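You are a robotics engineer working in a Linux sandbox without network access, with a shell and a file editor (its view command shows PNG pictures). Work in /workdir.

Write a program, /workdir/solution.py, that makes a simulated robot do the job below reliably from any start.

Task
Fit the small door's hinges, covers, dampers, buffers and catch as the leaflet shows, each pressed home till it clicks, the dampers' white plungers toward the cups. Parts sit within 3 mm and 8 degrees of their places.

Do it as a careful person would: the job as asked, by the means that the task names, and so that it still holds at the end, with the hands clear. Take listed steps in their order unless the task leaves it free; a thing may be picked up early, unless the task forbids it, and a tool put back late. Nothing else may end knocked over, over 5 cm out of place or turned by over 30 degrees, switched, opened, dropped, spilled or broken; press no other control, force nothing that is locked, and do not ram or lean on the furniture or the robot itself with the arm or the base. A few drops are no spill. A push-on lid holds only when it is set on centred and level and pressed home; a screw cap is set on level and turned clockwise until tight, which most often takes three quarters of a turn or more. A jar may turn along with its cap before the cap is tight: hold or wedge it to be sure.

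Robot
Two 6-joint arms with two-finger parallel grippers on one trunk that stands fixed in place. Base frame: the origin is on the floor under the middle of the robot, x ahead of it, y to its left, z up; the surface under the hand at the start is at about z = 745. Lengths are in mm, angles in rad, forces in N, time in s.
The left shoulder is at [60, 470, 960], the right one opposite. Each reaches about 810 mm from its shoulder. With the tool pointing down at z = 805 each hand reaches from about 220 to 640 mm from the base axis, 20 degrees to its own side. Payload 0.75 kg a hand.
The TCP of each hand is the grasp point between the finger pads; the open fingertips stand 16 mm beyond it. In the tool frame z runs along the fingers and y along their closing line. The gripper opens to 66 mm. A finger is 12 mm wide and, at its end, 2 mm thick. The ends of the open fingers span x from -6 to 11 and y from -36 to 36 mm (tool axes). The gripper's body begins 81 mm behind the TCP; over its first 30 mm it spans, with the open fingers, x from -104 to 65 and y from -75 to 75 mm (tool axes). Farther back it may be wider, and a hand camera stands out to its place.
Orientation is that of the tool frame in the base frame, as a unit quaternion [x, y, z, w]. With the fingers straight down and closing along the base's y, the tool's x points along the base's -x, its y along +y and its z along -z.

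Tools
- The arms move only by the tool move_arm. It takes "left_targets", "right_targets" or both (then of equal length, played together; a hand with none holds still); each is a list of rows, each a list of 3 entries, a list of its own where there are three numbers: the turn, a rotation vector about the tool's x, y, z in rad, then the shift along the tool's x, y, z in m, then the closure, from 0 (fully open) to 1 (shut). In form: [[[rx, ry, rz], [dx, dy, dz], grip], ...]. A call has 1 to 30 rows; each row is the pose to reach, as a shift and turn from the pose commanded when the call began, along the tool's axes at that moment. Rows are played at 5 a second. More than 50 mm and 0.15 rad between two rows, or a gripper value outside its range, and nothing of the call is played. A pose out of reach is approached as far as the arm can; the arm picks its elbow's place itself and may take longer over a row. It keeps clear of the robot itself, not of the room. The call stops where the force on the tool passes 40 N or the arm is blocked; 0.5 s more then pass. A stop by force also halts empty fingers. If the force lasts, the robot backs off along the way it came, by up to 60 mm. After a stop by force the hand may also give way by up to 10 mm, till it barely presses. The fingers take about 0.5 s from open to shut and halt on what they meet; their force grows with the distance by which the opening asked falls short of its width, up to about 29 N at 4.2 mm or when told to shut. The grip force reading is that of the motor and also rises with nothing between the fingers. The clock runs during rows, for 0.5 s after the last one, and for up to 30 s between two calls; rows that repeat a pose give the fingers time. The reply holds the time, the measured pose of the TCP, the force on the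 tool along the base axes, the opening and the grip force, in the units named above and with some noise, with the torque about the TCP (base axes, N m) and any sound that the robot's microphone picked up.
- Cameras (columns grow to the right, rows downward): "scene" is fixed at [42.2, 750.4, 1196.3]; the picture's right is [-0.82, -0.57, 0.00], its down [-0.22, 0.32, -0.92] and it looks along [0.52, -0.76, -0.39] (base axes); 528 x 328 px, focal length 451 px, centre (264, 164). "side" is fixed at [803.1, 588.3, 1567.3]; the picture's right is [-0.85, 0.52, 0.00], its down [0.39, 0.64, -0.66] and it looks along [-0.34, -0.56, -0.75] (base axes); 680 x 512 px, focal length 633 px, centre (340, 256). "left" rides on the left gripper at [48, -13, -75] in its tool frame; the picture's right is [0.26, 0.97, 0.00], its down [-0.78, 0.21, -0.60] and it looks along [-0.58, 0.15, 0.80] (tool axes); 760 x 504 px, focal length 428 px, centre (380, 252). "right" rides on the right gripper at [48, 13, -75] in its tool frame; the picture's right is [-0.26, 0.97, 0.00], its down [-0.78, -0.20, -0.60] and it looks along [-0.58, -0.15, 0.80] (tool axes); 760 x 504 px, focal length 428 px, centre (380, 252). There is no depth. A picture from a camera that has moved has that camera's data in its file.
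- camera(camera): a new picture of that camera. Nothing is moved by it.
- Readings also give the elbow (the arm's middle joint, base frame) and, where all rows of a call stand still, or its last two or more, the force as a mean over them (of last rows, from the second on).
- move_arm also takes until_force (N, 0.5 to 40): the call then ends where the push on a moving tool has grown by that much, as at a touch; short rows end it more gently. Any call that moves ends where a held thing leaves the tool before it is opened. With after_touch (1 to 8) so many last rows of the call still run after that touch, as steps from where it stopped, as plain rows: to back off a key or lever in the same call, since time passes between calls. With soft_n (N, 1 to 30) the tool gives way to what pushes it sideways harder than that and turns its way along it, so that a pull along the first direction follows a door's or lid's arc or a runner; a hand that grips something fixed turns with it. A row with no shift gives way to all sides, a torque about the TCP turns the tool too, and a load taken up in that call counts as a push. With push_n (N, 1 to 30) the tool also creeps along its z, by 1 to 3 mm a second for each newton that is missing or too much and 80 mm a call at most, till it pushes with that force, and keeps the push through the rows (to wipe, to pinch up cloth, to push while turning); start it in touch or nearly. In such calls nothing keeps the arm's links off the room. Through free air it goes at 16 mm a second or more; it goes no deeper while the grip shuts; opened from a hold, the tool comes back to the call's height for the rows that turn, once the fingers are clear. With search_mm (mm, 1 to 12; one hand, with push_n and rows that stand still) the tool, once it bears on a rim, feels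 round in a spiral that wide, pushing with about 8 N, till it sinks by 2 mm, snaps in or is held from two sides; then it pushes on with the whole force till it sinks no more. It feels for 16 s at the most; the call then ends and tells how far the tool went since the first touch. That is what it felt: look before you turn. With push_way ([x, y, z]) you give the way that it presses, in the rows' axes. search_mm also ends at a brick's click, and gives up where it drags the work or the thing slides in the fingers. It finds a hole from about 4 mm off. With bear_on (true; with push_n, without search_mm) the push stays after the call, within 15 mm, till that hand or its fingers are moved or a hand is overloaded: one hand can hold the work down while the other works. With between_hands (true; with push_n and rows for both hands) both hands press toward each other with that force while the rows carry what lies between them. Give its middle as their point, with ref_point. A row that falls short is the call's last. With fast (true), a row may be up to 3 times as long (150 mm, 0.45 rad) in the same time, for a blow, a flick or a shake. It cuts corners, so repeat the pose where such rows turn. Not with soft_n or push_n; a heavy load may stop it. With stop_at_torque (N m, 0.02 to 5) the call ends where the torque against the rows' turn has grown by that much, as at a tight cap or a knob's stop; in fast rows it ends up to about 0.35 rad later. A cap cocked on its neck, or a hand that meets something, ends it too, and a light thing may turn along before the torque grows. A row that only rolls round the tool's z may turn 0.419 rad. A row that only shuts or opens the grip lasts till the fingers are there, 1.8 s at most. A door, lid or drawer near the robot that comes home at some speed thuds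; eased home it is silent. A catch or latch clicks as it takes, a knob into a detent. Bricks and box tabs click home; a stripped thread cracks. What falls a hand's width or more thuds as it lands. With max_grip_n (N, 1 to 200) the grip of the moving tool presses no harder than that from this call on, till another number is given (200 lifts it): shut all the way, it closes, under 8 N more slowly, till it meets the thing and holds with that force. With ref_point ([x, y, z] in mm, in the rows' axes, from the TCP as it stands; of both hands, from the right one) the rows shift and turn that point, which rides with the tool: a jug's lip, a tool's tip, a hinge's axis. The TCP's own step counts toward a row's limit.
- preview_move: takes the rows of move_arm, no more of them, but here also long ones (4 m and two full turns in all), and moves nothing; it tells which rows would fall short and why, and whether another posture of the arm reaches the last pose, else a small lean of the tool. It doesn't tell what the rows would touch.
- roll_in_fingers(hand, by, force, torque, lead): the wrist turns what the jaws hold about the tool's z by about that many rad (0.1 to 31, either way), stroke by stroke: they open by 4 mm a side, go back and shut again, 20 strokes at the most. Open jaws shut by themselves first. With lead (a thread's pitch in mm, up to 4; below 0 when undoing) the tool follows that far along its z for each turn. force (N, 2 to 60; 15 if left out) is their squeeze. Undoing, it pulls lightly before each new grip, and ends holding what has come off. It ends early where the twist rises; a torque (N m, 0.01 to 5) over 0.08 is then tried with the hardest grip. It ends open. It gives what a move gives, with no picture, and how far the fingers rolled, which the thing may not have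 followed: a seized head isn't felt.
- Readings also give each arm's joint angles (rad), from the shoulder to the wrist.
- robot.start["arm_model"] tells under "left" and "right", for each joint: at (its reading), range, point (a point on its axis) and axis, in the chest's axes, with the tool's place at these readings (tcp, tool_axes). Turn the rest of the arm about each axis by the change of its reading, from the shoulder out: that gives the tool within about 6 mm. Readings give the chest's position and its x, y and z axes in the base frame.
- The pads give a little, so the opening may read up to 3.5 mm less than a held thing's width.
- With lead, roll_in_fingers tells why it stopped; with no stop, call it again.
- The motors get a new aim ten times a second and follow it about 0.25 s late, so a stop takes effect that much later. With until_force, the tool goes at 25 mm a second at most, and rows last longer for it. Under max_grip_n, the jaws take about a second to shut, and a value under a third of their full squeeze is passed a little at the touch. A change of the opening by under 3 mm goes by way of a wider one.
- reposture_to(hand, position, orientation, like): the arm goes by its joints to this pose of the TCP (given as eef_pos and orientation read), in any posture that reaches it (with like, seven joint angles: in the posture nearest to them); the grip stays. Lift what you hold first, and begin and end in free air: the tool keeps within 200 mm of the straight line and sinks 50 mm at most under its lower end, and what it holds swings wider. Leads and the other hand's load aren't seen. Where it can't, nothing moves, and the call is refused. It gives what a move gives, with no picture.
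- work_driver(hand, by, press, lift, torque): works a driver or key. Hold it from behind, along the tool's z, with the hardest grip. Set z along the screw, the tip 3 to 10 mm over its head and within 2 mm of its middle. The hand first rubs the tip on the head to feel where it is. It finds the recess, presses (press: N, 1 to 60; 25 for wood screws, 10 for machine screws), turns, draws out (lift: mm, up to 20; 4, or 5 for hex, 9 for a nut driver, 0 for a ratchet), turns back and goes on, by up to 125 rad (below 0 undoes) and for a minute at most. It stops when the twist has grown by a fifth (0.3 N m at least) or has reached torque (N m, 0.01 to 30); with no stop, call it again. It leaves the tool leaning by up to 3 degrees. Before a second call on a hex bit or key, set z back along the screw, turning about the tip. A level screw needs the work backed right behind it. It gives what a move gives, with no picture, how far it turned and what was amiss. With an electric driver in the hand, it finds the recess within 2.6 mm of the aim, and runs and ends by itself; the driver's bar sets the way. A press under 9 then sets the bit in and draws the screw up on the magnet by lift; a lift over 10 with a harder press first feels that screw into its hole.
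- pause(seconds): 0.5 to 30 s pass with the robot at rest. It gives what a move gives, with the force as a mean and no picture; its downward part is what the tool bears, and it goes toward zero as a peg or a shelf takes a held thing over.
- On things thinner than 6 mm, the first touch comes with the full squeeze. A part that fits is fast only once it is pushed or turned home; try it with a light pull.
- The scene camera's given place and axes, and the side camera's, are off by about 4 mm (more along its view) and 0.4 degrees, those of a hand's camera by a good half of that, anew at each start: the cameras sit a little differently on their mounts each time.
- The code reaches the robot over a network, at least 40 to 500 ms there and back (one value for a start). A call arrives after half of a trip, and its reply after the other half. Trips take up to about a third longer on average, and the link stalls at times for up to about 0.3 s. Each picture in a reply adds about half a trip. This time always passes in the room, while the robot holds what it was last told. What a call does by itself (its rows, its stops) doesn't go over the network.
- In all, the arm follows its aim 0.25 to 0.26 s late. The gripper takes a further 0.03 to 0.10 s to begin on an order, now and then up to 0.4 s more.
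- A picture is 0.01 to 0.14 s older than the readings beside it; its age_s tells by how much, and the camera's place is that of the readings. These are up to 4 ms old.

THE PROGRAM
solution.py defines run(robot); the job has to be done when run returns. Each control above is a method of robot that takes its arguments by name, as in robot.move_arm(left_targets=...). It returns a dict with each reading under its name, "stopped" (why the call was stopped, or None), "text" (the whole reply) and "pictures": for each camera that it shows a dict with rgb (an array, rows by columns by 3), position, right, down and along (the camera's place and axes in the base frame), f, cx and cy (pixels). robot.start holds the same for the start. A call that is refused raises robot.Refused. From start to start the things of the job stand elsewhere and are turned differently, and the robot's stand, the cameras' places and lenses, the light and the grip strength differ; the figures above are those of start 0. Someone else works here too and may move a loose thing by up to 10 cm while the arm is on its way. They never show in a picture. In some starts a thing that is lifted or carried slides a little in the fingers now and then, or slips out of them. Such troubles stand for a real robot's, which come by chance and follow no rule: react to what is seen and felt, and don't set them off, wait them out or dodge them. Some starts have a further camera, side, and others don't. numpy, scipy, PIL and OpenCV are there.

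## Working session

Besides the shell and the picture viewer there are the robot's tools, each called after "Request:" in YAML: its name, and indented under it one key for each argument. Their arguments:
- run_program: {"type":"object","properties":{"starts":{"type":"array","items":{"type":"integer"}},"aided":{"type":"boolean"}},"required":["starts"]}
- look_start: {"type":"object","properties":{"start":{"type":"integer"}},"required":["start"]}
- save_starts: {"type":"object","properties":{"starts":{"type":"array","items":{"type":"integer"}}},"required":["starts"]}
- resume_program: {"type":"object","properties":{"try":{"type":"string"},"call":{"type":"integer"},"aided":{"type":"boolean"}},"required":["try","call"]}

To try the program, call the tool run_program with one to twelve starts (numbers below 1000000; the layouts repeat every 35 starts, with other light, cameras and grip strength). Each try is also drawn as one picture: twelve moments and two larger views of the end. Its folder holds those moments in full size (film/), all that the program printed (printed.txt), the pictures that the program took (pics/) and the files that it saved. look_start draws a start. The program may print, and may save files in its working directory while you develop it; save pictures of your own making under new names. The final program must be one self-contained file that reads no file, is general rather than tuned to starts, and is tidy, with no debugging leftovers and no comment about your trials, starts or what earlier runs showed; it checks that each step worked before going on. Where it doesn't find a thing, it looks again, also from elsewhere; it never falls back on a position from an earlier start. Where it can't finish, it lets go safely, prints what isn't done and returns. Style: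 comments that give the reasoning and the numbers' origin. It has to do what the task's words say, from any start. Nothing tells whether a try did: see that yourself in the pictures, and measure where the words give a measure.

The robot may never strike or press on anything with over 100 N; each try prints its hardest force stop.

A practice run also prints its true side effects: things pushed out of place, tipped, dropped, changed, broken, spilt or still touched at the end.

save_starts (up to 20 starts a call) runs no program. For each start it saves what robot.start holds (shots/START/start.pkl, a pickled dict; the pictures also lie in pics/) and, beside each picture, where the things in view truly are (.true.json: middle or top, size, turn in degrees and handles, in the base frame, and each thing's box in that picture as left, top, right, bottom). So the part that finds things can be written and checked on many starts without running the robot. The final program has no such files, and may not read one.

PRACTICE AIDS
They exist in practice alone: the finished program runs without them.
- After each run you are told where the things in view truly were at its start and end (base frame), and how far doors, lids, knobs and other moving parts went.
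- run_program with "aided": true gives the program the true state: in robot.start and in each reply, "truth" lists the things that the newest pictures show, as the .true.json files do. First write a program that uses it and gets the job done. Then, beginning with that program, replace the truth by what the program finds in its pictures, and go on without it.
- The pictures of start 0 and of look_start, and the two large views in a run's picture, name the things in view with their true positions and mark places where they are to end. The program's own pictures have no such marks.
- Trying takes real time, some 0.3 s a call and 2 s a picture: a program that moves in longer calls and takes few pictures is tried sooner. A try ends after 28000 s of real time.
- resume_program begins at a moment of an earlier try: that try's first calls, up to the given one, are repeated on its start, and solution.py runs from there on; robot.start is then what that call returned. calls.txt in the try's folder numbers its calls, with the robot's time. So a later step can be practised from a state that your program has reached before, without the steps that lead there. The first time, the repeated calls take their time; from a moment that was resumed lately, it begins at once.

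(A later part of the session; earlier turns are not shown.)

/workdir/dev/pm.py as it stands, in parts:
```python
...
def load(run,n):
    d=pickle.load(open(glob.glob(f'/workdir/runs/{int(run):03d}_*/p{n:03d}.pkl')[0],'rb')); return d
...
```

Request:
run_program:
  starts: [7,29,1]

```text
start 7: the program ran to its end; ended at 355 s after 233 calls; force stops 0; side effects: none; picture: runs/012_start7/film.png
truly, at the start (base frame, mm): press-in hinge middle [363.0, -96.0, 759.0], turned 2.0 degrees; press-in hinge middle [378.0, -253.0, 767.0], turned -39.0 degrees; cup cover middle [570.0, 225.0, 768.0], turned -90.0 degrees; cup cover middle [570.0, -265.0, 768.0], turned -90.0 degrees; hinge damper middle [384.0, 35.0, 767.0], turned 84.0 degrees; hinge damper middle [440.0, -431.0, 755.0], turned 141.0 degrees; door buffer middle [514.0, 359.0, 754.0], turned 150.0 degrees; door buffer middle [527.0, -444.0, 754.0], turned 65.0 degrees; magnet catch middle [562.0, -359.0, 766.0], turned 14.0 degrees; door jig board middle [520.0, -20.0, 763.0], turned -90.0 degrees; small cabinet door middle [553.0, -20.0, 766.0], turned -90.0 degrees
truly, at the end (base frame, mm): press-in hinge middle [356.0, -97.0, 759.0], turned -16.0 degrees; press-in hinge middle [356.0, -183.0, 761.0], turned -39.0 degrees; cup cover middle [591.0, 215.0, 768.0], turned -93.0 degrees; cup cover middle [562.0, -271.0, 765.0], turned -92.0 degrees; hinge damper middle [394.0, 33.0, 767.0], turned 81.0 degrees; hinge damper middle [440.0, -431.0, 755.0], turned 141.0 degrees; door buffer middle [492.0, 447.0, 754.0], turned -140.0 degrees; door buffer middle [527.0, -444.0, 754.0], turned 65.0 degrees; magnet catch middle [560.0, -365.0, 766.0], turned 8.0 degrees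; door jig board middle [530.0, -25.0, 763.0], turned -92.0 degrees; small cabinet door middle [563.0, -26.0, 766.0], turned -92.0 degrees

start 29: the program crashed; ended at 62 s after 42 calls; force stops 1, the hardest at 40 N; side effects: door leaf is still touched; picture: runs/012_start29/film.png
truly, at the start (base frame, mm): press-in hinge middle [539.0, 340.0, 759.0], turned 80.0 degrees; press-in hinge middle [387.0, -217.0, 762.0], turned 129.0 degrees; cup cover middle [570.0, 175.0, 768.0], turned -90.0 degrees; cup cover middle [570.0, -315.0, 768.0], turned -90.0 degrees; hinge damper middle [425.0, 290.0, 767.0], turned 42.0 degrees; hinge damper middle [367.0, -460.0, 755.0], turned -14.0 degrees; door buffer middle [586.0, 243.0, 766.0], turned 59.0 degrees; door buffer middle [651.0, -294.0, 766.0], turned -33.0 degrees; magnet catch middle [629.0, -416.0, 766.0], turned 8.0 degrees; door jig board middle [520.0, -70.0, 763.0], turned -90.0 degrees; small cabinet door middle [553.0, -70.0, 766.0], turned -90.0 degrees
truly, at the end (base frame, mm): press-in hinge middle [539.0, 340.0, 759.0], turned 80.0 degrees; press-in hinge middle [388.0, -218.0, 762.0], turned 127.0 degrees; cup cover middle [577.0, 172.0, 768.0], turned -90.0 degrees; cup cover middle [574.0, -318.0, 768.0], turned -90.0 degrees; hinge damper middle [432.0, 288.0, 767.0], turned 41.0 degrees; hinge damper middle [367.0, -460.0, 755.0], turned -14.0 degrees; door buffer middle [594.0, 239.0, 766.0], turned 59.0 degrees; door buffer middle [656.0, -298.0, 766.0], turned -33.0 degrees; magnet catch middle [633.0, -420.0, 766.0], turned 8.0 degrees; door jig board middle [527.0, -73.0, 763.0], turned -90.0 degrees; small cabinet door middle [560.0, -74.0, 766.0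], turned -90.0 degrees; door leaflet middle [796.0, -137.0, 878.0], turned -89.0 degrees
Traceback (most recent call last):
  File "/workdir/dev/exp3.py", line 10, in run
    p=np.array(p)*[1,a.side,1.]; q=a.solve(pose(upright(lean,a.bearing(p),0),p)); a.play(a.between(a.inverse(a.command),q,40)); a.play([q]*3); print(q,(a.joints-q)*1000)
                                                                                                                                ~~~~~~^^^^^^^
  File "SOL", line 733, in play
    reply = self.cell.call('move_arm', **{self.name + '_targets': rows}, **options)
  File "/workdir/dev/dbg.py", line 17, in call
    r=_call(s,name,**kw); LOG['calls']+=1
  File "SOL", line 1119, in call
    self.reply = getattr(self.robot, name)(**arguments)
                 ~~~~~~~~~~~~~~~~~~~~~~~~~^^^^^^^^^^^^^
Refused: row 1 steps farther than a row can; nothing moved

start 1: the program crashed; ended at 68 s after 42 calls; force stops 1, the hardest at 40 N; side effects: none; picture: runs/012_start1/film.png
truly, at the start (base frame, mm): press-in hinge middle [572.0, 416.0, 759.0], turned -163.0 degrees; press-in hinge middle [378.0, -253.0, 767.0], turned -161.0 degrees; cup cover middle [570.0, 225.0, 768.0], turned -90.0 degrees; cup cover middle [570.0, -265.0, 768.0], turned -90.0 degrees; hinge damper middle [369.0, 28.0, 767.0], turned -87.0 degrees; hinge damper middle [627.0, -295.0, 770.0], turned -33.0 degrees; door buffer middle [498.0, 327.0, 766.0], turned 148.0 degrees; door buffer middle [640.0, -353.0, 766.0], turned 151.0 degrees; magnet catch middle [444.0, -395.0, 754.0], turned 14.0 degrees; door jig board middle [520.0, -20.0, 763.0], turned -90.0 degrees; small cabinet door middle [553.0, -20.0, 766.0], turned -90.0 degrees
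truly, at the end (base frame, mm): press-in hinge middle [572.0, 416.0, 759.0], turned -163.0 degrees; press-in hinge middle [378.0, -254.0, 767.0], turned -161.0 degrees; cup cover middle [571.0, 225.0, 768.0], turned -90.0 degrees; cup cover middle [570.0, -265.0, 768.0], turned -90.0 degrees; hinge damper middle [369.0, 28.0, 767.0], turned -87.0 degrees; hinge damper middle [627.0, -295.0, 770.0], turned -33.0 degrees; door buffer middle [499.0, 327.0, 766.0], turned 148.0 degrees; door buffer middle [640.0, -353.0, 766.0], turned 151.0 degrees; magnet catch middle [444.0, -395.0, 754.0], turned 14.0 degrees; door jig board middle [521.0, -20.0, 763.0], turned -90.0 degrees; small cabinet door middle [554.0, -21.0, 766.0], turned -90.0 degrees; door leaflet middle [802.0, -81.0, 878.0], turned -91.0 degrees
Traceback (most recent call last):
  File "/workdir/dev/exp3.py", line 10, in run
    p=np.array(p)*[1,a.side,1.]; q=a.solve(pose(upright(lean,a.bearing(p),0),p)); a.play(a.between(a.inverse(a.command),q,40)); a.play([q]*3); print(q,(a.joints-q)*1000)
                                                                                                                                ~~~~~~^^^^^^^
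  File "SOL", line 733, in play
    reply = self.cell.call('move_arm', **{self.name + '_targets': rows}, **options)
  File "/workdir/dev/dbg.py", line 17, in call
    r=_call(s,name,**kw); LOG['calls']+=1
  File "SOL", line 1119, in call
    self.reply = getattr(self.robot, name)(**arguments)
                 ~~~~~~~~~~~~~~~~~~~~~~~~~^^^^^^^^^^^^^
Refused: row 1 steps farther than a row can; nothing moved
```

```bash
cd /workdir; grep -v "^  look" runs/012_start7/log.txt | cut -c1-200; cat > dev/t.py <<'E'
import pickle,numpy as np,glob
np.set_printoptions(precision=1,suppress=True,linewidth=200,formatter={'float':lambda x:'%5.1f'%x})
for f in glob.glob('../runs/012*/R.pkl'):
    R=pickle.load(open(f,'rb')); print(f)
    for h in('left','right'):
        for k in range(3):
            S=[r for r in R if r[0]==h and r[1]==k and r[2]>1]; W=np.array([r[4] for r in S]); L=np.array([r[5] for r in S]); M=np.array([r[6] for r in S]); out=[]
            for j in range(6):
                s=np.sign(W[:,j]); p,m=(L-M)[s>0,j],(L-M)[s<0,j]
                out.append('g%5.1f d%4.1f sd%3.1f fz%3.1f'%((p.mean()+m.mean())/2,(p.mean()-m.mean())/2,np.r_[p-p.mean(),m-m.mean()].std(),np.sqrt((M[s==0,j]**2).mean())))
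            print(h[0],k,' |'.join(out))
E
cd dev; python3 t.py
```

```text
, -1.1, -0.3]
right_wrist_torque: [0.03, -0.02, 0.0]
right_opening: 66.0
right_gripper_force: 0.0
right_joint angles: [0.438, -0.216, 0.0, 1.986, -0.01, 1.351, 0.422]
right_elbow: [54.0, -473.1, 1266.0]
chest position: [0.0, 0.1, 960.0]
chest axes: [[1.0, 0.0, 0.0], [0.0, 1.0, 0.0], [0.0, 0.0, 1.0]]
after [ 0.49  2.33 12.95 -0.15 -3.62  0.46]
[-0.79  0.91  1.02  0.06  1.04  0.03] [-1.95 -6.07 34.22  0.96 -3.51 -5.18]
[-0.62  0.99  1.11  0.06  0.26  0.02] [  2.96  24.55   0.7  -20.36  16.17  21.55]
[-0.42  0.48  1.77  0.06  0.9   0.03] [-4.9  37.27  0.6  -0.36 -5.24 -8.4 ]
1.8, -2.0]
right_wrist_torque: [0.01, -0.02, -0.02]
right_opening: 66.0
right_gripper_force: 0.1
right_joint angles: [0.442, -0.218, 0.0, 1.984, -0.012, 1.365, 0.426]
right_elbow: [54.0, -473.1, 1266.0]
chest position: [0.0, 0.1, 960.0]
chest axes: [[1.0, 0.0, 0.0], [0.0, 1.0, 0.0], [0.0, 0.0, 1.0]]
after [-0.25  2.14 14.37  1.41 -3.94 -0.4 ]
[ 0.71  0.8   1.2  -0.02  0.94  0.  ] [-1.96 -3.7  23.96  4.77 -0.97  1.87]
[ 0.55  0.91  1.26 -0.03  0.17  0.01] [  3.87  15.42   4.25 -13.62   5.08  13.07]
[ 0.3   0.43  1.84 -0.02  0.85  0.  ] [ 6.51 38.74 -5.69 -4.72  1.55  6.98]
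../runs/012_start7/R.pkl
l 0 g  0.4 d 5.3 sd2.5 fz1.2 |g -2.2 d24.0 sd8.0 fz4.1 |g -1.3 d12.6 sd4.3 fz4.9 |g  0.5 d 4.6 sd2.6 fz3.0 |g -1.0 d 6.9 sd3.9 fz2.1 |g  0.3 d 5.0 sd5.3 fz6.2
l 1 g -0.8 d 7.9 sd2.5 fz1.2 |g -4.0 d22.2 sd4.6 fz3.8 |g  2.3 d 9.7 sd4.5 fz2.9 |g -0.2 d-1.6 sd12.9 fz10.3 |g  0.9 d 0.9 sd3.4 fz3.9 |g -0.6 d 3.9 sd15.6 fz11.9
l 2 g  0.1 d 5.4 sd2.7 fz1.4 |g -7.8 d18.3 sd8.8 fz2.7 |g  0.5 d 9.0 sd4.2 fz2.6 |g  1.2 d 3.9 sd3.4 fz4.0 |g -2.1 d 3.2 sd3.1 fz5.8 |g  0.2 d 1.6 sd2.9 fz5.2
r 0 g -0.8 d 4.8 sd3.4 fz1.3 |g -1.7 d25.5 sd2.4 fz4.3 |g -0.8 d 9.6 sd3.6 fz4.5 |g  2.7 d 2.5 sd2.7 fz2.0 |g -2.3 d 3.4 sd5.6 fz6.3 |g -2.3 d 3.7 sd3.8 fz5.2
r 1 g -1.5 d 6.5 sd3.1 fz1.5 |g -1.6 d23.5 sd7.1 fz1.9 |g -0.4 d12.2 sd4.3 fz2.1 |g  6.9 d 8.5 sd13.4 fz16.0 |g  1.7 d 3.3 sd2.5 fz4.7 |g  1.7 d 6.5 sd17.4 fz13.3
r 2 g -0.1 d 2.2 sd2.3 fz1.5 |g-12.1 d14.0 sd1.8 fz2.9 |g -3.2 d 8.9 sd4.4 fz1.4 |g  0.0 d 4.0 sd3.1 fz0.7 |g -0.6 d 3.3 sd2.7 fz1.4 |g -0.8 d 1.4 sd3.8 fz2.1
../runs/012_start29/R.pkl
l 0 g  1.1 d 5.2 sd2.1 fz0.5 |g -6.1 d20.7 sd7.8 fz1.1 |g  4.0 d10.2 sd5.3 fz3.4 |g -3.7 d 2.8 sd2.6 fz2.4 |g -1.6 d 6.8 sd3.0 fz3.1 |g  2.0 d 4.6 sd3.8 fz3.0Traceback (most recent call last):
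  File "/workdir/dev/t.py", line 9, in <module>
    s=np.sign(W[:,j]); p,m=(L-M)[s>0,j],(L-M)[s<0,j]
              ~^^^^^
IndexError: too many indices for array: array is 1-dimensional, but 2 were indexed
```

```bash
cd /workdir && ls -la . src dev runs && wc -l src/* dev/*.py
```

```text
.:
total 104
drwxr-xr-x 11 agent agent  4096 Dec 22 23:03 .
drwxr-xr-x 22 root  root   4096 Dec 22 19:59 ..
drwxr-xr-x  2 agent agent  4096 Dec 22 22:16 __pycache__
drwxr-xr-x  3 agent agent  4096 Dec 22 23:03 dev
-rw-r--r--  1 agent agent   698 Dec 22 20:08 mont.py
drwxr-xr-x  2 agent agent  4096 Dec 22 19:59 pics
drwxr-xr-x 26 agent agent  4096 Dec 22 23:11 runs
drwxr-xr-x 37 agent agent  4096 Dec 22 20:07 shots
-rw-r--r--  1 agent agent    67 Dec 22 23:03 solution.py
drwxr-xr-x  2 agent agent  4096 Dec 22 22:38 src
drwxr-xr-x  2 agent agent  4096 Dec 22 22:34 src_v0
drwxr-xr-x  3 agent agent  4096 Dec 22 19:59 start0
-rw-r--r--  1 agent agent   671 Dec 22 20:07 summ.py
-rw-r--r--  1 agent agent 36950 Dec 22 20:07 summ.txt
drwxr-xr-x  2 agent agent  4096 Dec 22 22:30 v

dev:
total 128
drwxr-xr-x  3 agent agent 4096 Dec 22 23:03 .
drwxr-xr-x 11 agent agent 4096 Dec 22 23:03 ..
drwxr-xr-x  2 agent agent 4096 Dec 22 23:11 __pycache__
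-rw-r--r--  1 agent agent  987 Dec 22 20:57 ba.py
-rw-r--r--  1 agent agent  919 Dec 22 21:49 cal6.py
-rw-r--r--  1 agent agent 1990 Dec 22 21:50 cal6b.py
-rw-r--r--  1 agent agent 1429 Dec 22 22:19 cover.py
-rw-r--r--  1 agent agent  445 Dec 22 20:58 crop.py
-rw-r--r--  1 agent agent 1816 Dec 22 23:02 dbg.py
-rw-r--r--  1 agent agent 1081 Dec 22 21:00 dq.py
-rw-r--r--  1 agent agent 7313 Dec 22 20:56 eng.py
-rw-r--r--  1 agent agent 1790 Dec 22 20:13 ex.py
-rw-r--r--  1 agent agent 1792 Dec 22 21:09 ex2.py
-rw-r--r--  1 agent agent 3022 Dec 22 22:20 exp1.py
-rw-r--r--  1 agent agent 6749 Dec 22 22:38 exp2.py
-rw-r--r--  1 agent agent 1128 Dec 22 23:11 exp3.py
-rw-r--r--  1 agent agent 1075 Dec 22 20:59 fing.py
-rw-r--r--  1 agent agent 2649 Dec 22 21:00 fing2.py
-rw-r--r--  1 agent agent 4169 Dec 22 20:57 jigba.py
-rw-r--r--  1 agent agent  740 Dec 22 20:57 jigba2.py
-rw-r--r--  1 agent agent 1571 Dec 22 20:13 kin.py
-rw-r--r--  1 agent agent 2672 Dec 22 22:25 lib.py
-rw-r--r--  1 agent agent 1842 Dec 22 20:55 ortho.py
-rw-r--r--  1 agent agent 3659 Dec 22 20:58 partba.py
-rw-r--r--  1 agent agent 2311 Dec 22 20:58 parts.py
-rw-r--r--  1 agent agent  550 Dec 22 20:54 pm.py
-rw-r--r--  1 agent agent  745 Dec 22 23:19 t.py
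-rw-r--r--  1 agent agent 1274 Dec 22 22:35 tp.py
-rw-r--r--  1 agent agent  823 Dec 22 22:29 ts.py

runs:
total 104
drwxr-xr-x 26 agent agent 4096 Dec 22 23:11 .
drwxr-xr-x 11 agent agent 4096 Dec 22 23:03 ..
drwxr-xr-x  3 agent agent 4096 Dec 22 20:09 003_start30
drwxr-xr-x  4 agent agent 4096 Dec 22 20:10 004_start0
drwxr-xr-x  4 agent agent 4096 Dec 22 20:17 005_start0
drwxr-xr-x  4 agent agent 4096 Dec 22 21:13 006_start0
drwxr-xr-x  4 agent agent 4096 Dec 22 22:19 007_start5
drwxr-xr-x  4 agent agent 4096 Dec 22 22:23 008_start1
drwxr-xr-x  4 agent agent 4096 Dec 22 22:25 008_start11
drwxr-xr-x  4 agent agent 4096 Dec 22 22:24 008_start17
drwxr-xr-x  4 agent agent 4096 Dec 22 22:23 008_start2
drwxr-xr-x  4 agent agent 4096 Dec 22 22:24 008_start20
drwxr-xr-x  4 agent agent 4096 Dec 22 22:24 008_start23
drwxr-xr-x  4 agent agent 4096 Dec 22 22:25 008_start25
drwxr-xr-x  4 agent agent 4096 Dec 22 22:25 008_start28
drwxr-xr-x  4 agent agent 4096 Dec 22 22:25 008_start3
drwxr-xr-x  4 agent agent 4096 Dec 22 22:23 008_start4
drwxr-xr-x  4 agent agent 4096 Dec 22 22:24 008_start6
drwxr-xr-x  4 agent agent 4096 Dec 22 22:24 008_start9
drwxr-xr-x  4 agent agent 4096 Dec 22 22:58 009_start29
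drwxr-xr-x  4 agent agent 4096 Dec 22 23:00 009_start7
drwxr-xr-x  4 agent agent 4096 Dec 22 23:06 010_start7
drwxr-xr-x  4 agent agent 4096 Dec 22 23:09 011_start7
drwxr-xr-x  4 agent agent 4096 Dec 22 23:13 012_start1
drwxr-xr-x  4 agent agent 4096 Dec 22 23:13 012_start29
drwxr-xr-x  4 agent agent 4096 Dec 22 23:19 012_start7

src:
total 84
drwxr-xr-x  2 agent agent  4096 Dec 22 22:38 .
drwxr-xr-x 11 agent agent  4096 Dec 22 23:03 ..
-rw-r--r--  1 agent agent  6756 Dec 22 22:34 a_geom.py
-rw-r--r--  1 agent agent  8768 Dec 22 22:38 b_models.py
-rw-r--r--  1 agent agent 13554 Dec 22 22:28 c_view.py
-rw-r--r--  1 agent agent 12768 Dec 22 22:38 d_arm.py
-rw-r--r--  1 agent agent  6648 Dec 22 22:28 e_parts.py
-rw-r--r--  1 agent agent  7148 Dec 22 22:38 f_plan.py
-rw-r--r--  1 agent agent  6951 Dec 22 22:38 g_cell.py
   191 src/a_geom.py
   180 src/b_models.py
   230 src/c_view.py
   228 src/d_arm.py
   123 src/e_parts.py
   144 src/f_plan.py
   141 src/g_cell.py
    16 dev/ba.py
    17 dev/cal6.py
    32 dev/cal6b.py
    24 dev/cover.py
     9 dev/crop.py
    27 dev/dbg.py
    15 dev/dq.py
   131 dev/eng.py
    33 dev/ex.py
    32 dev/ex2.py
    45 dev/exp1.py
    85 dev/exp2.py
    14 dev/exp3.py
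    18 dev/fing.py
    38 dev/fing2.py
    66 dev/jigba.py
    14 dev/jigba2.py
    35 dev/kin.py
    43 dev/lib.py
    33 dev/ortho.py
    54 dev/partba.py
    42 dev/parts.py
    12 dev/pm.py
    11 dev/t.py
    26 dev/tp.py
    11 dev/ts.py
  2120 total
```

```bash
cd /workdir && cat src/a_geom.py src/b_models.py
```

```text
import itertools

import cv2
import numpy as np
from scipy.spatial import ConvexHull

HANDS = ('left', 'right')
X, Y, Z = np.eye(3)


# ---------------------------------------------------------------- geometry

def rot(vector):
    return cv2.Rodrigues(np.array(vector, float))[0]


def turn(axis, degrees):
    return rot(np.asarray(axis) * np.radians(degrees))


def rotvec(R):
    return cv2.Rodrigues(np.ascontiguousarray(R))[0].ravel()


def pose(R=np.eye(3), p=(0, 0, 0)):
    T = np.eye(4)
    T[:3, :3], T[:3, 3] = R, p
    return T


def shift(*p):
    return pose(p=np.ravel(p))


def inv(T):
    return pose(T[:3, :3].T, -T[:3, :3].T @ T[:3, 3])


def twist(x):
    """Pose from six numbers: a rotation vector, then a shift."""
    return pose(rot(x[:3]), x[3:])


def untwist(T):
    return np.r_[rotvec(T[:3, :3]), T[:3, 3]]


def adjoint(T):
    """Carries a small twist from T's own frame into its parent frame."""
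    A = np.zeros((6, 6))
    A[:3, :3] = A[3:, 3:] = T[:3, :3]
    A[3:, :3] = np.cross(T[:3, 3], T[:3, :3].T).T
    return A


def apply(T, points):
    """Carries points by a pose, or by each of a stack of poses."""
    return points @ np.swapaxes(T[..., :3, :3], -1, -2) + (T[:3, 3] if T.ndim == 2 else T[..., None, :3, 3])


def norm(v):
    return np.sqrt(np.square(v).sum(-1))


def unit(v):
    return v / np.maximum(norm(v), 1e-9)[..., None]


def angle(a, b):
    return np.degrees(np.arccos(np.clip(unit(a) @ unit(b), -1, 1)))


def spread(degrees, mm):
    """Covariance of a twist; each argument is one number or three."""
    return np.diag(np.r_[np.radians(degrees) * np.ones(3), mm * np.ones(3)] ** 2)


def frame(z, x):
    """Rotation with this z axis and its x axis as near to x as can be."""
    z = unit(np.array(z, float))
    y = unit(np.cross(z, x))
    return np.c_[np.cross(y, z), y, z]


def box(x0, x1, y0, y1, z0, z1):
    return np.array(list(itertools.product((x0, x1), (y0, y1), (z0, z1))), float)


def circle(x, y, z, r, n):
    a = np.arange(n) * 2 * np.pi / n
    return np.c_[x + r * np.cos(a), y + r * np.sin(a), np.full(n, z)]


def sphere(n):
    """n evenly spread directions."""
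    z, a = np.linspace(1, -1, 2 * n + 1)[1::2], np.arange(n) * np.pi * (3 - 5 ** .5)
    return np.c_[np.sqrt(1 - z * z) * np.cos(a), np.sqrt(1 - z * z) * np.sin(a), z]


def lathe(x, y, profile, n=32):
    return np.vstack([circle(x, y, z, r, n) for r, z in profile])


def rounded(x0, x1, y0, y1, z0, z1, r, flat=False):
    """Corner points of a box with rounded edges (flat: only the upright ones)."""
    ways = [(1, 0, 0), (0, 1, 0), (1, 1, 0), (2.4, 1, 0), (1, 2.4, 0)]
    if not flat:
        ways += [(0, 0, 1), (1, 0, 1), (0, 1, 1), (1, 1, 1), (2.4, 0, 1), (1, 0, 2.4), (0, 1, 2.4), (0, 2.4, 1)]
    low, high = np.array([[x0, y0, z0], [x1, y1, z1]], float)
    half = (high - low) / 2 - [r, r, 0 if flat else r] + r * unit(np.array(ways, float))
    return np.vstack([(low + high) / 2 + sign * half for sign in box(-1, 1, -1, 1, -1, 1)])


class Shape:
    """Convex solids, and the edges that a camera sees on them.

    An edge sample is a row of 13: its point, its step along the edge, the way
    toward its brighter side (or 0), the side it is seen from (or 0), its weight.
    """

    def __init__(self):
        self.solids, self.planes, self.outlined = [], [], []
        self.marks = np.zeros((0, 13))

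    def solid(self, points, outlined=False):
        hull = ConvexHull(points)
        distinct = np.unique(hull.equations.round(3), axis=0, return_index=True)[1]
        self.solids.append(points[hull.vertices])
        self.planes.append(hull.equations[distinct])
        if outlined:
            self.outlined.append(self.solids[-1])

    def line(self, a, b, bright=(0, 0, 0), seen=(0, 0, 0), step=2.5, weight=1.):
        a, b = np.array(a, float), np.array(b, float)
        n = max(2, int(norm(b - a) / step))
        points = a + (np.arange(n)[:, None] + .5) / n * (b - a)
        rest = np.tile(np.r_[(b - a) / n, bright, seen, weight], (n, 1))
        self.marks = np.r_[self.marks, np.c_[points, rest]]

    def ring(self, x, y, z, r, bright=1):
        n = int(8 + 1.8 * r)
        out = circle(0, 0, 0, 1, n)
        along = np.cross(Z, out) * 2 * np.pi * r / n
        self.marks = np.r_[self.marks, np.c_[out * r + [x, y, z], along, out * bright, 0 * out, np.ones(n)]]

    def skin(self):
        """Points under 1 mm apart on the solids' surfaces."""
        found = []
        for corners, planes in zip(self.solids, self.planes):
            sides = [np.linspace(a, b, int((b - a) / .9) + 2) for a, b in zip(corners.min(0), corners.max(0))]
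            grid = np.stack(np.meshgrid(*sides), -1).reshape(-1, 3)
            depth = -(grid @ planes[:, :3].T + planes[:, 3]).max(1)
            found.append(grid[(depth > -.2) & (depth < .7)])
        return np.vstack(found)

    def hides(self, points, eye, slack=.25):
        """Which sight lines from the points to the eye pass through a solid."""
        hidden = np.zeros(len(points), bool)
        ray = eye - points
        length2 = np.square(ray).sum(1)
        for corners, planes in zip(self.solids, self.planes):
            middle = corners.mean(0)
            t = np.clip(((middle - points) * ray).sum(1) / length2, 0, 1)
            near = norm(points + t[:, None] * ray - middle) < norm(corners - middle).max()
            i = np.nonzero(near & ~hidden)[0]
            if len(i):
                rate = ray[i] @ planes[:, :3].T + 1e-9
                t = -(points[i] @ planes[:, :3].T + planes[:, 3] + slack) / rate
                hidden[i] = np.where(rate < 0, t, 0).max(1, initial=0) < np.where(rate > 0, t, 1).min(1)
        return hidden

    def edges(self, T, focal, spacing):
        """Edge samples for the shape at pose T in a camera's frame."""
        eye = inv(T)[:3, 3]
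        rows = [self.marks[((eye - self.marks[:, :3]) * self.marks[:, 9:12]).sum(1) >= 0]]
        for corners in self.outlined:
            seen = apply(T, corners)
            if seen[:, 2].min() < 8:
                continue
            flat = focal * seen[:, :2] / seen[:, 2:]
            first = cv2.convexHull(flat.astype('f4'), returnPoints=False)[:, 0]
            second = np.roll(first, -1)
            length = norm(flat[second] - flat[first])
            ends = np.r_[0, np.cumsum(length)]
            n = max(8, int(ends[-1] / spacing))
            at = (np.arange(n) + .5) * ends[-1] / n
            j = np.searchsorted(ends, at) - 1
            way = (corners[second[j]] - corners[first[j]]) / length[j, None]
            points = corners[first[j]] + way * (at - ends[j])[:, None]
            rows.append(np.c_[points, way * ends[-1] / n, np.zeros((n, 6)), np.ones(n)])
        return np.vstack(rows)


# ------------------------------------------------------------------ models
# All sizes were measured from hand-camera pictures. The jig's frame has its
# origin in the middle of the door's top, x away from the robot and z up.

TABLE, BOARD = -31., -19.
CUP_X, CUP_Y = -72.5, 110.
JIG_BLOCKS = [(-95, 95, -180, 180, 0), (59, 89, -260, -230, -7)] + [
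    (x0, x1, side * y - half, side * y + half, top) for side in (-1, 1) for x0, x1, y, half, top in (
        (-94, -42.1, 245, 36, -6),            # hinge nest
        (-145.6, -134.2, 245, 8, 6),          # rest for the hinge's arm
        (-107.7, -68.3, 325, 8.3, -8),        # damper rail
        (-20, 3.8, 325, 12, -9))]             # buffer block
JIG_BOXES = [b[:4] + (BOARD, b[4]) for b in JIG_BLOCKS] + [(-172, 105.4, -359.4, 359.4, TABLE, BOARD)] + [
    (*sorted((sx * 61, sx * 103.7)), *sorted((sy * 146, sy * 190.7)), BOARD, -9.2)   # corner blocks
    for sx in (-1, 1) for sy in (-1, 1)] + [
    (11.4, 21.4, y - 24, y + 24, BOARD, -8.5) for y in (-245, 245)]                  # cover rails
# x, distance from the middle line, top and radius; the catch's block (x = 74) is on the right side only.
JIG_HOLES = [(CUP_X, CUP_Y, 0, 17.5), (-63, 87.5, 0, 4.1), (-63, 132.5, 0, 4.1), (73, 155, 0, 3.7), (73, 0, 0, 5.6),
             (-68.1, 245, -6, 18.1), (-58.6, 222.5, -6, 4.75), (-58.6, 267.5, -6, 4.75), (-8.1, 325, -9, 4.2),
             (74, 245, -7, 6.2)]


def jig_shape():
    shape = Shape()
    for size in JIG_BOXES:
        shape.solid(box(*size))

    def rim(x0, x1, y0, y1, z):
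        corners = np.array([[x0, y0, z], [x1, y0, z], [x1, y1, z], [x0, y1, z]], float)
        return [(a, b, np.cross(unit(b - a), Z)) for a, b in zip(corners, np.roll(corners, -1, 0))]

    for block in JIG_BLOCKS:
        for a, b, out in rim(*block):
            shape.line(a, b, -out, step=3)
    for a, b, out in rim(-172, 105.4, -359.4, 359.4, BOARD):
        shape.line(a, b, out, -out, 6, .5)
        shape.line(a, b, -out, out, 6, .5)
    for a, b, out in rim(-42.8, 42.8, -128, 128, 0):      # the door's sunk panel
        shape.line(a, b, out, -out, 4, .5)
    for x, y, z, r in JIG_HOLES:
        for side in {y, -y} if x != 74 else {-y}:
            shape.ring(x, side, z, r)
    for s in (-1, 1):
        for t in (-1, 1):
            corner = [t * 103.7, s * 190.7, -9.2]
            shape.line([t * 103.7, s * 146, -9.2], corner, -t * X)
            shape.line([t * 61, s * 190.7, -9.2], corner, -s * Y)
    return shape


JIG = jig_shape()
FINGER_TIP = 15.      # how far the fingers reach along the tool's z
NIP = np.array([3.6, 0, FINGER_TIP])      # the middle of the fingertips


def finger_section(z):
    """A finger is a wedge: its x range, and its inner and outer y, at this tool z."""
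    back = FINGER_TIP - z
    return -1.4 - .355 * back, 8.6 + .198 * back, -.26 + .1 * back, 1.57 + .45 * back


def finger_shape(opening):
    shape = Shape()
    for s in (-1, 1):
        def corners(z):
            x0, x1, inner, outer = finger_section(z)
            return np.array([[x, s * (opening / 2 + y), z] for y in (inner, outer) for x in (x0, x1)])

        tip, root = corners(FINGER_TIP), corners(-37)
        shape.solid(np.r_[tip, corners(-62)])
        shape.solid(lathe(17.5, -52, [(11, s * (opening / 2 + y)) for y in (5, 30)], 12)[:, [0, 2, 1]])
        shape.line(tip[0], tip[1], Z, step=1)
        shape.line(tip[1], tip[3], Z)
        shape.line(tip[0], root[0], -X, -s * Y, 1.8)
        shape.line(tip[3], root[3], s * Y, step=1.8)
        shape.line(tip[1], root[1], seen=-s * Y, weight=.5)
        for x in (9.27, -9.77):       # the window in the inner face
            shape.line([2.5, s * (opening / 2 + 1.5), -2.8], [x, root[0, 1], -37], seen=-s * Y, weight=.5)
    return shape


def leaflet_shape():
    """The card's outline and printed grid; its frame lies in its face, at the middle of its foot."""
    shape = Shape()
    for s in (-1, 1):
        for y, low, high in ((210, 5, 307), (201, 14, 275), (100.5, 14, 275), (0, 14, 275)):
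            for t in (-1, 1):
                shape.line([0, t * y, low], [0, t * y, high], s * Y, step=10)
        for half, z in ((210, 5), (201, 14), (201, 144.5), (201, 275), (210, 307)):
            shape.line([0, -half, z], [0, half, z], s * Z, step=10)
    return shape


class Kind:
    """A kind of part. Its frame has z up and z = 0 where it bears on its seat.

    rests are the directions that point up when it lies still; depth is how far it enters its seat.
    """

    def __init__(self, name, solids, rings, rests, depth, axial=False):
        self.name, self.depth, self.axial = name, depth, axial
        self.shape = Shape()
        for points in solids:
            self.shape.solid(points, outlined=True)
        for ring in rings:
            self.shape.ring(*ring)
        self.corners, self.skin = np.vstack(self.shape.solids), self.shape.skin()
        self.middle = (self.corners.min(0) + self.corners.max(0)) / 2
        self.radius = norm(self.corners - self.middle).max()
        self.rests = unit(np.array(rests, float))
        # The attitudes that a search tries: the usual rests, and all others 15 degrees apart.
        ups = [turn(Y, tilt)[2] for tilt in range(15, 180, 15)] if axial else sphere(180)
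        self.turns = np.array([turn(Z, yaw) @ frame(up, [1, .01, .02]).T
                               for up in np.r_[self.rests, ups] for yaw in range(0, 360, 15)])
        self.templates = None

    def outlines(self, directions):
        """For each direction of view: 64 edge points about the middle, and their tangents."""
        ways = sphere(240)
        if self.templates is None:
            self.templates = []
            for way in ways:
                T = inv(pose(frame(-way, [1, .01, .02]), self.middle + 250 * way))
                rows = self.shape.edges(T, 250, self.radius / 25)
                rows = rows[~self.shape.hides(rows[:, :3], inv(T)[:3, 3])]
                length = np.cumsum(norm(np.cross(rows[:, 3:6], way)))
                self.templates.append(rows[np.searchsorted(length, (np.arange(64) + .5) / 64 * length[-1]), :6])
            self.templates = np.array(self.templates) - np.r_[self.middle, 0, 0, 0]
        rows = self.templates[(directions @ ways.T).argmax(1)]
        return rows[..., :3], rows[..., 3:]


# The hinge's origin is the middle of its cup; its arm runs toward -x.
HINGE = Kind(
    'hinge',
    [lathe(0, 0, [(16.5, -11.5), (17.3, -10), (17.3, 0)]), rounded(1.1, 17.55, -31, 31, 0, 1.5, 4.6, flat=True),
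     rounded(-77.8, -6.85, -8.85, 8.85, 12, 25.8, 1.5), rounded(-10, -3, -6, 6, -5, 21, 2.5)] +
    [lathe(9.5, y, [(2.9, -10.4), (3.9, -8.4), (3.9, 0)], 16) for y in (-22.5, 22.5)],
    [(9.5, -22.5, 1.5, 3.25), (9.5, 22.5, 1.5, 3.25), (-70.5, 0, 25.8, 4.15, 0), (-20.5, 0, 25.8, 4.15, 0)],
    [(.36, 0, .93), (0, 0, 1), (.52, 0, .86)], 11.5)
COVER = Kind(
    'cover',
    [rounded(-9.1, 9.1, -34, 34, 0, 3.8, 1.5)] + [box(-6, 6, s * 31.7, s * 34, -3.2, .5) for s in (-1, 1)],
    [], [Z, -Z], 1.5)
# The damper's plunger points along +x; two skirts clasp the hinge's arm.
DAMPER = Kind(
    'damper',
    [rounded(-20, 20, -12.2, 12.2, 0, 13.2, 3),
     lathe(0, 7.75, [(3.7, 19), (3.7, 31), (2.9, 32)], 16)[:, [2, 0, 1]]] +
    [np.array([[x, s * y, z] for x in (-13.8, 13.8)
               for y, z in ((12.2, 2), (12.2, -7.8), (10.6, -7.8), (9.5, -5.3), (9.5, 2))]) for s in (-1, 1)],
    [], [Z, -Z, Y, -Y, X], 7.8)
BUFFER = Kind(
    'buffer',
    [lathe(0, 0, [(6.73, 0), (6.73, 8.05), (5.2, 9.6)]), lathe(0, 0, [(2.95, -7.9), (3.65, -6.4), (3.65, 0)], 20)],
    [], [Z, -Z, X], 7.9, axial=True)
CATCH = Kind(
    'catch',
    [lathe(0, 0, [(10.42, 0), (10.42, 7.6), (9.8, 8.2)]), lathe(0, 0, [(4.5, -9.9), (5.6, -8.4), (5.6, 0)], 20)],
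    [(0, 0, 8.4, 7.8)], [Z, -Z, (.87, 0, .49)], 9.9, axial=True)


def box_distance(points, boxes):
    """Signed distance from each point to the nearest of these boxes."""
    low, high = boxes[:, 0::2], boxes[:, 1::2]
    over = np.maximum(low - points[:, None], points[:, None] - high)
    return (norm(np.maximum(over, 0)) + np.minimum(over.max(2), 0)).min(1, initial=1e3)


def jig_distance(points):
    """Signed distance from each point to the jig and the table; only the four wide holes count."""
    boxes = np.array(JIG_BOXES)
    near = ((boxes[:, 0::2] < points.max(0) + 15) & (boxes[:, 1::2] > points.min(0) - 15)).all(1)
    distance = np.minimum(box_distance(points, boxes[near]), points[:, 2] - TABLE)
    for x, y, r, floor in ((CUP_X, CUP_Y, 17.5, -12.5), (-68.1, 245, 18.1, BOARD)):
        inside = r - np.hypot(points[:, 0] - x, np.abs(points[:, 1]) - y)
        distance = np.maximum(distance, np.minimum(inside, points[:, 2] - floor))
    return distance
```

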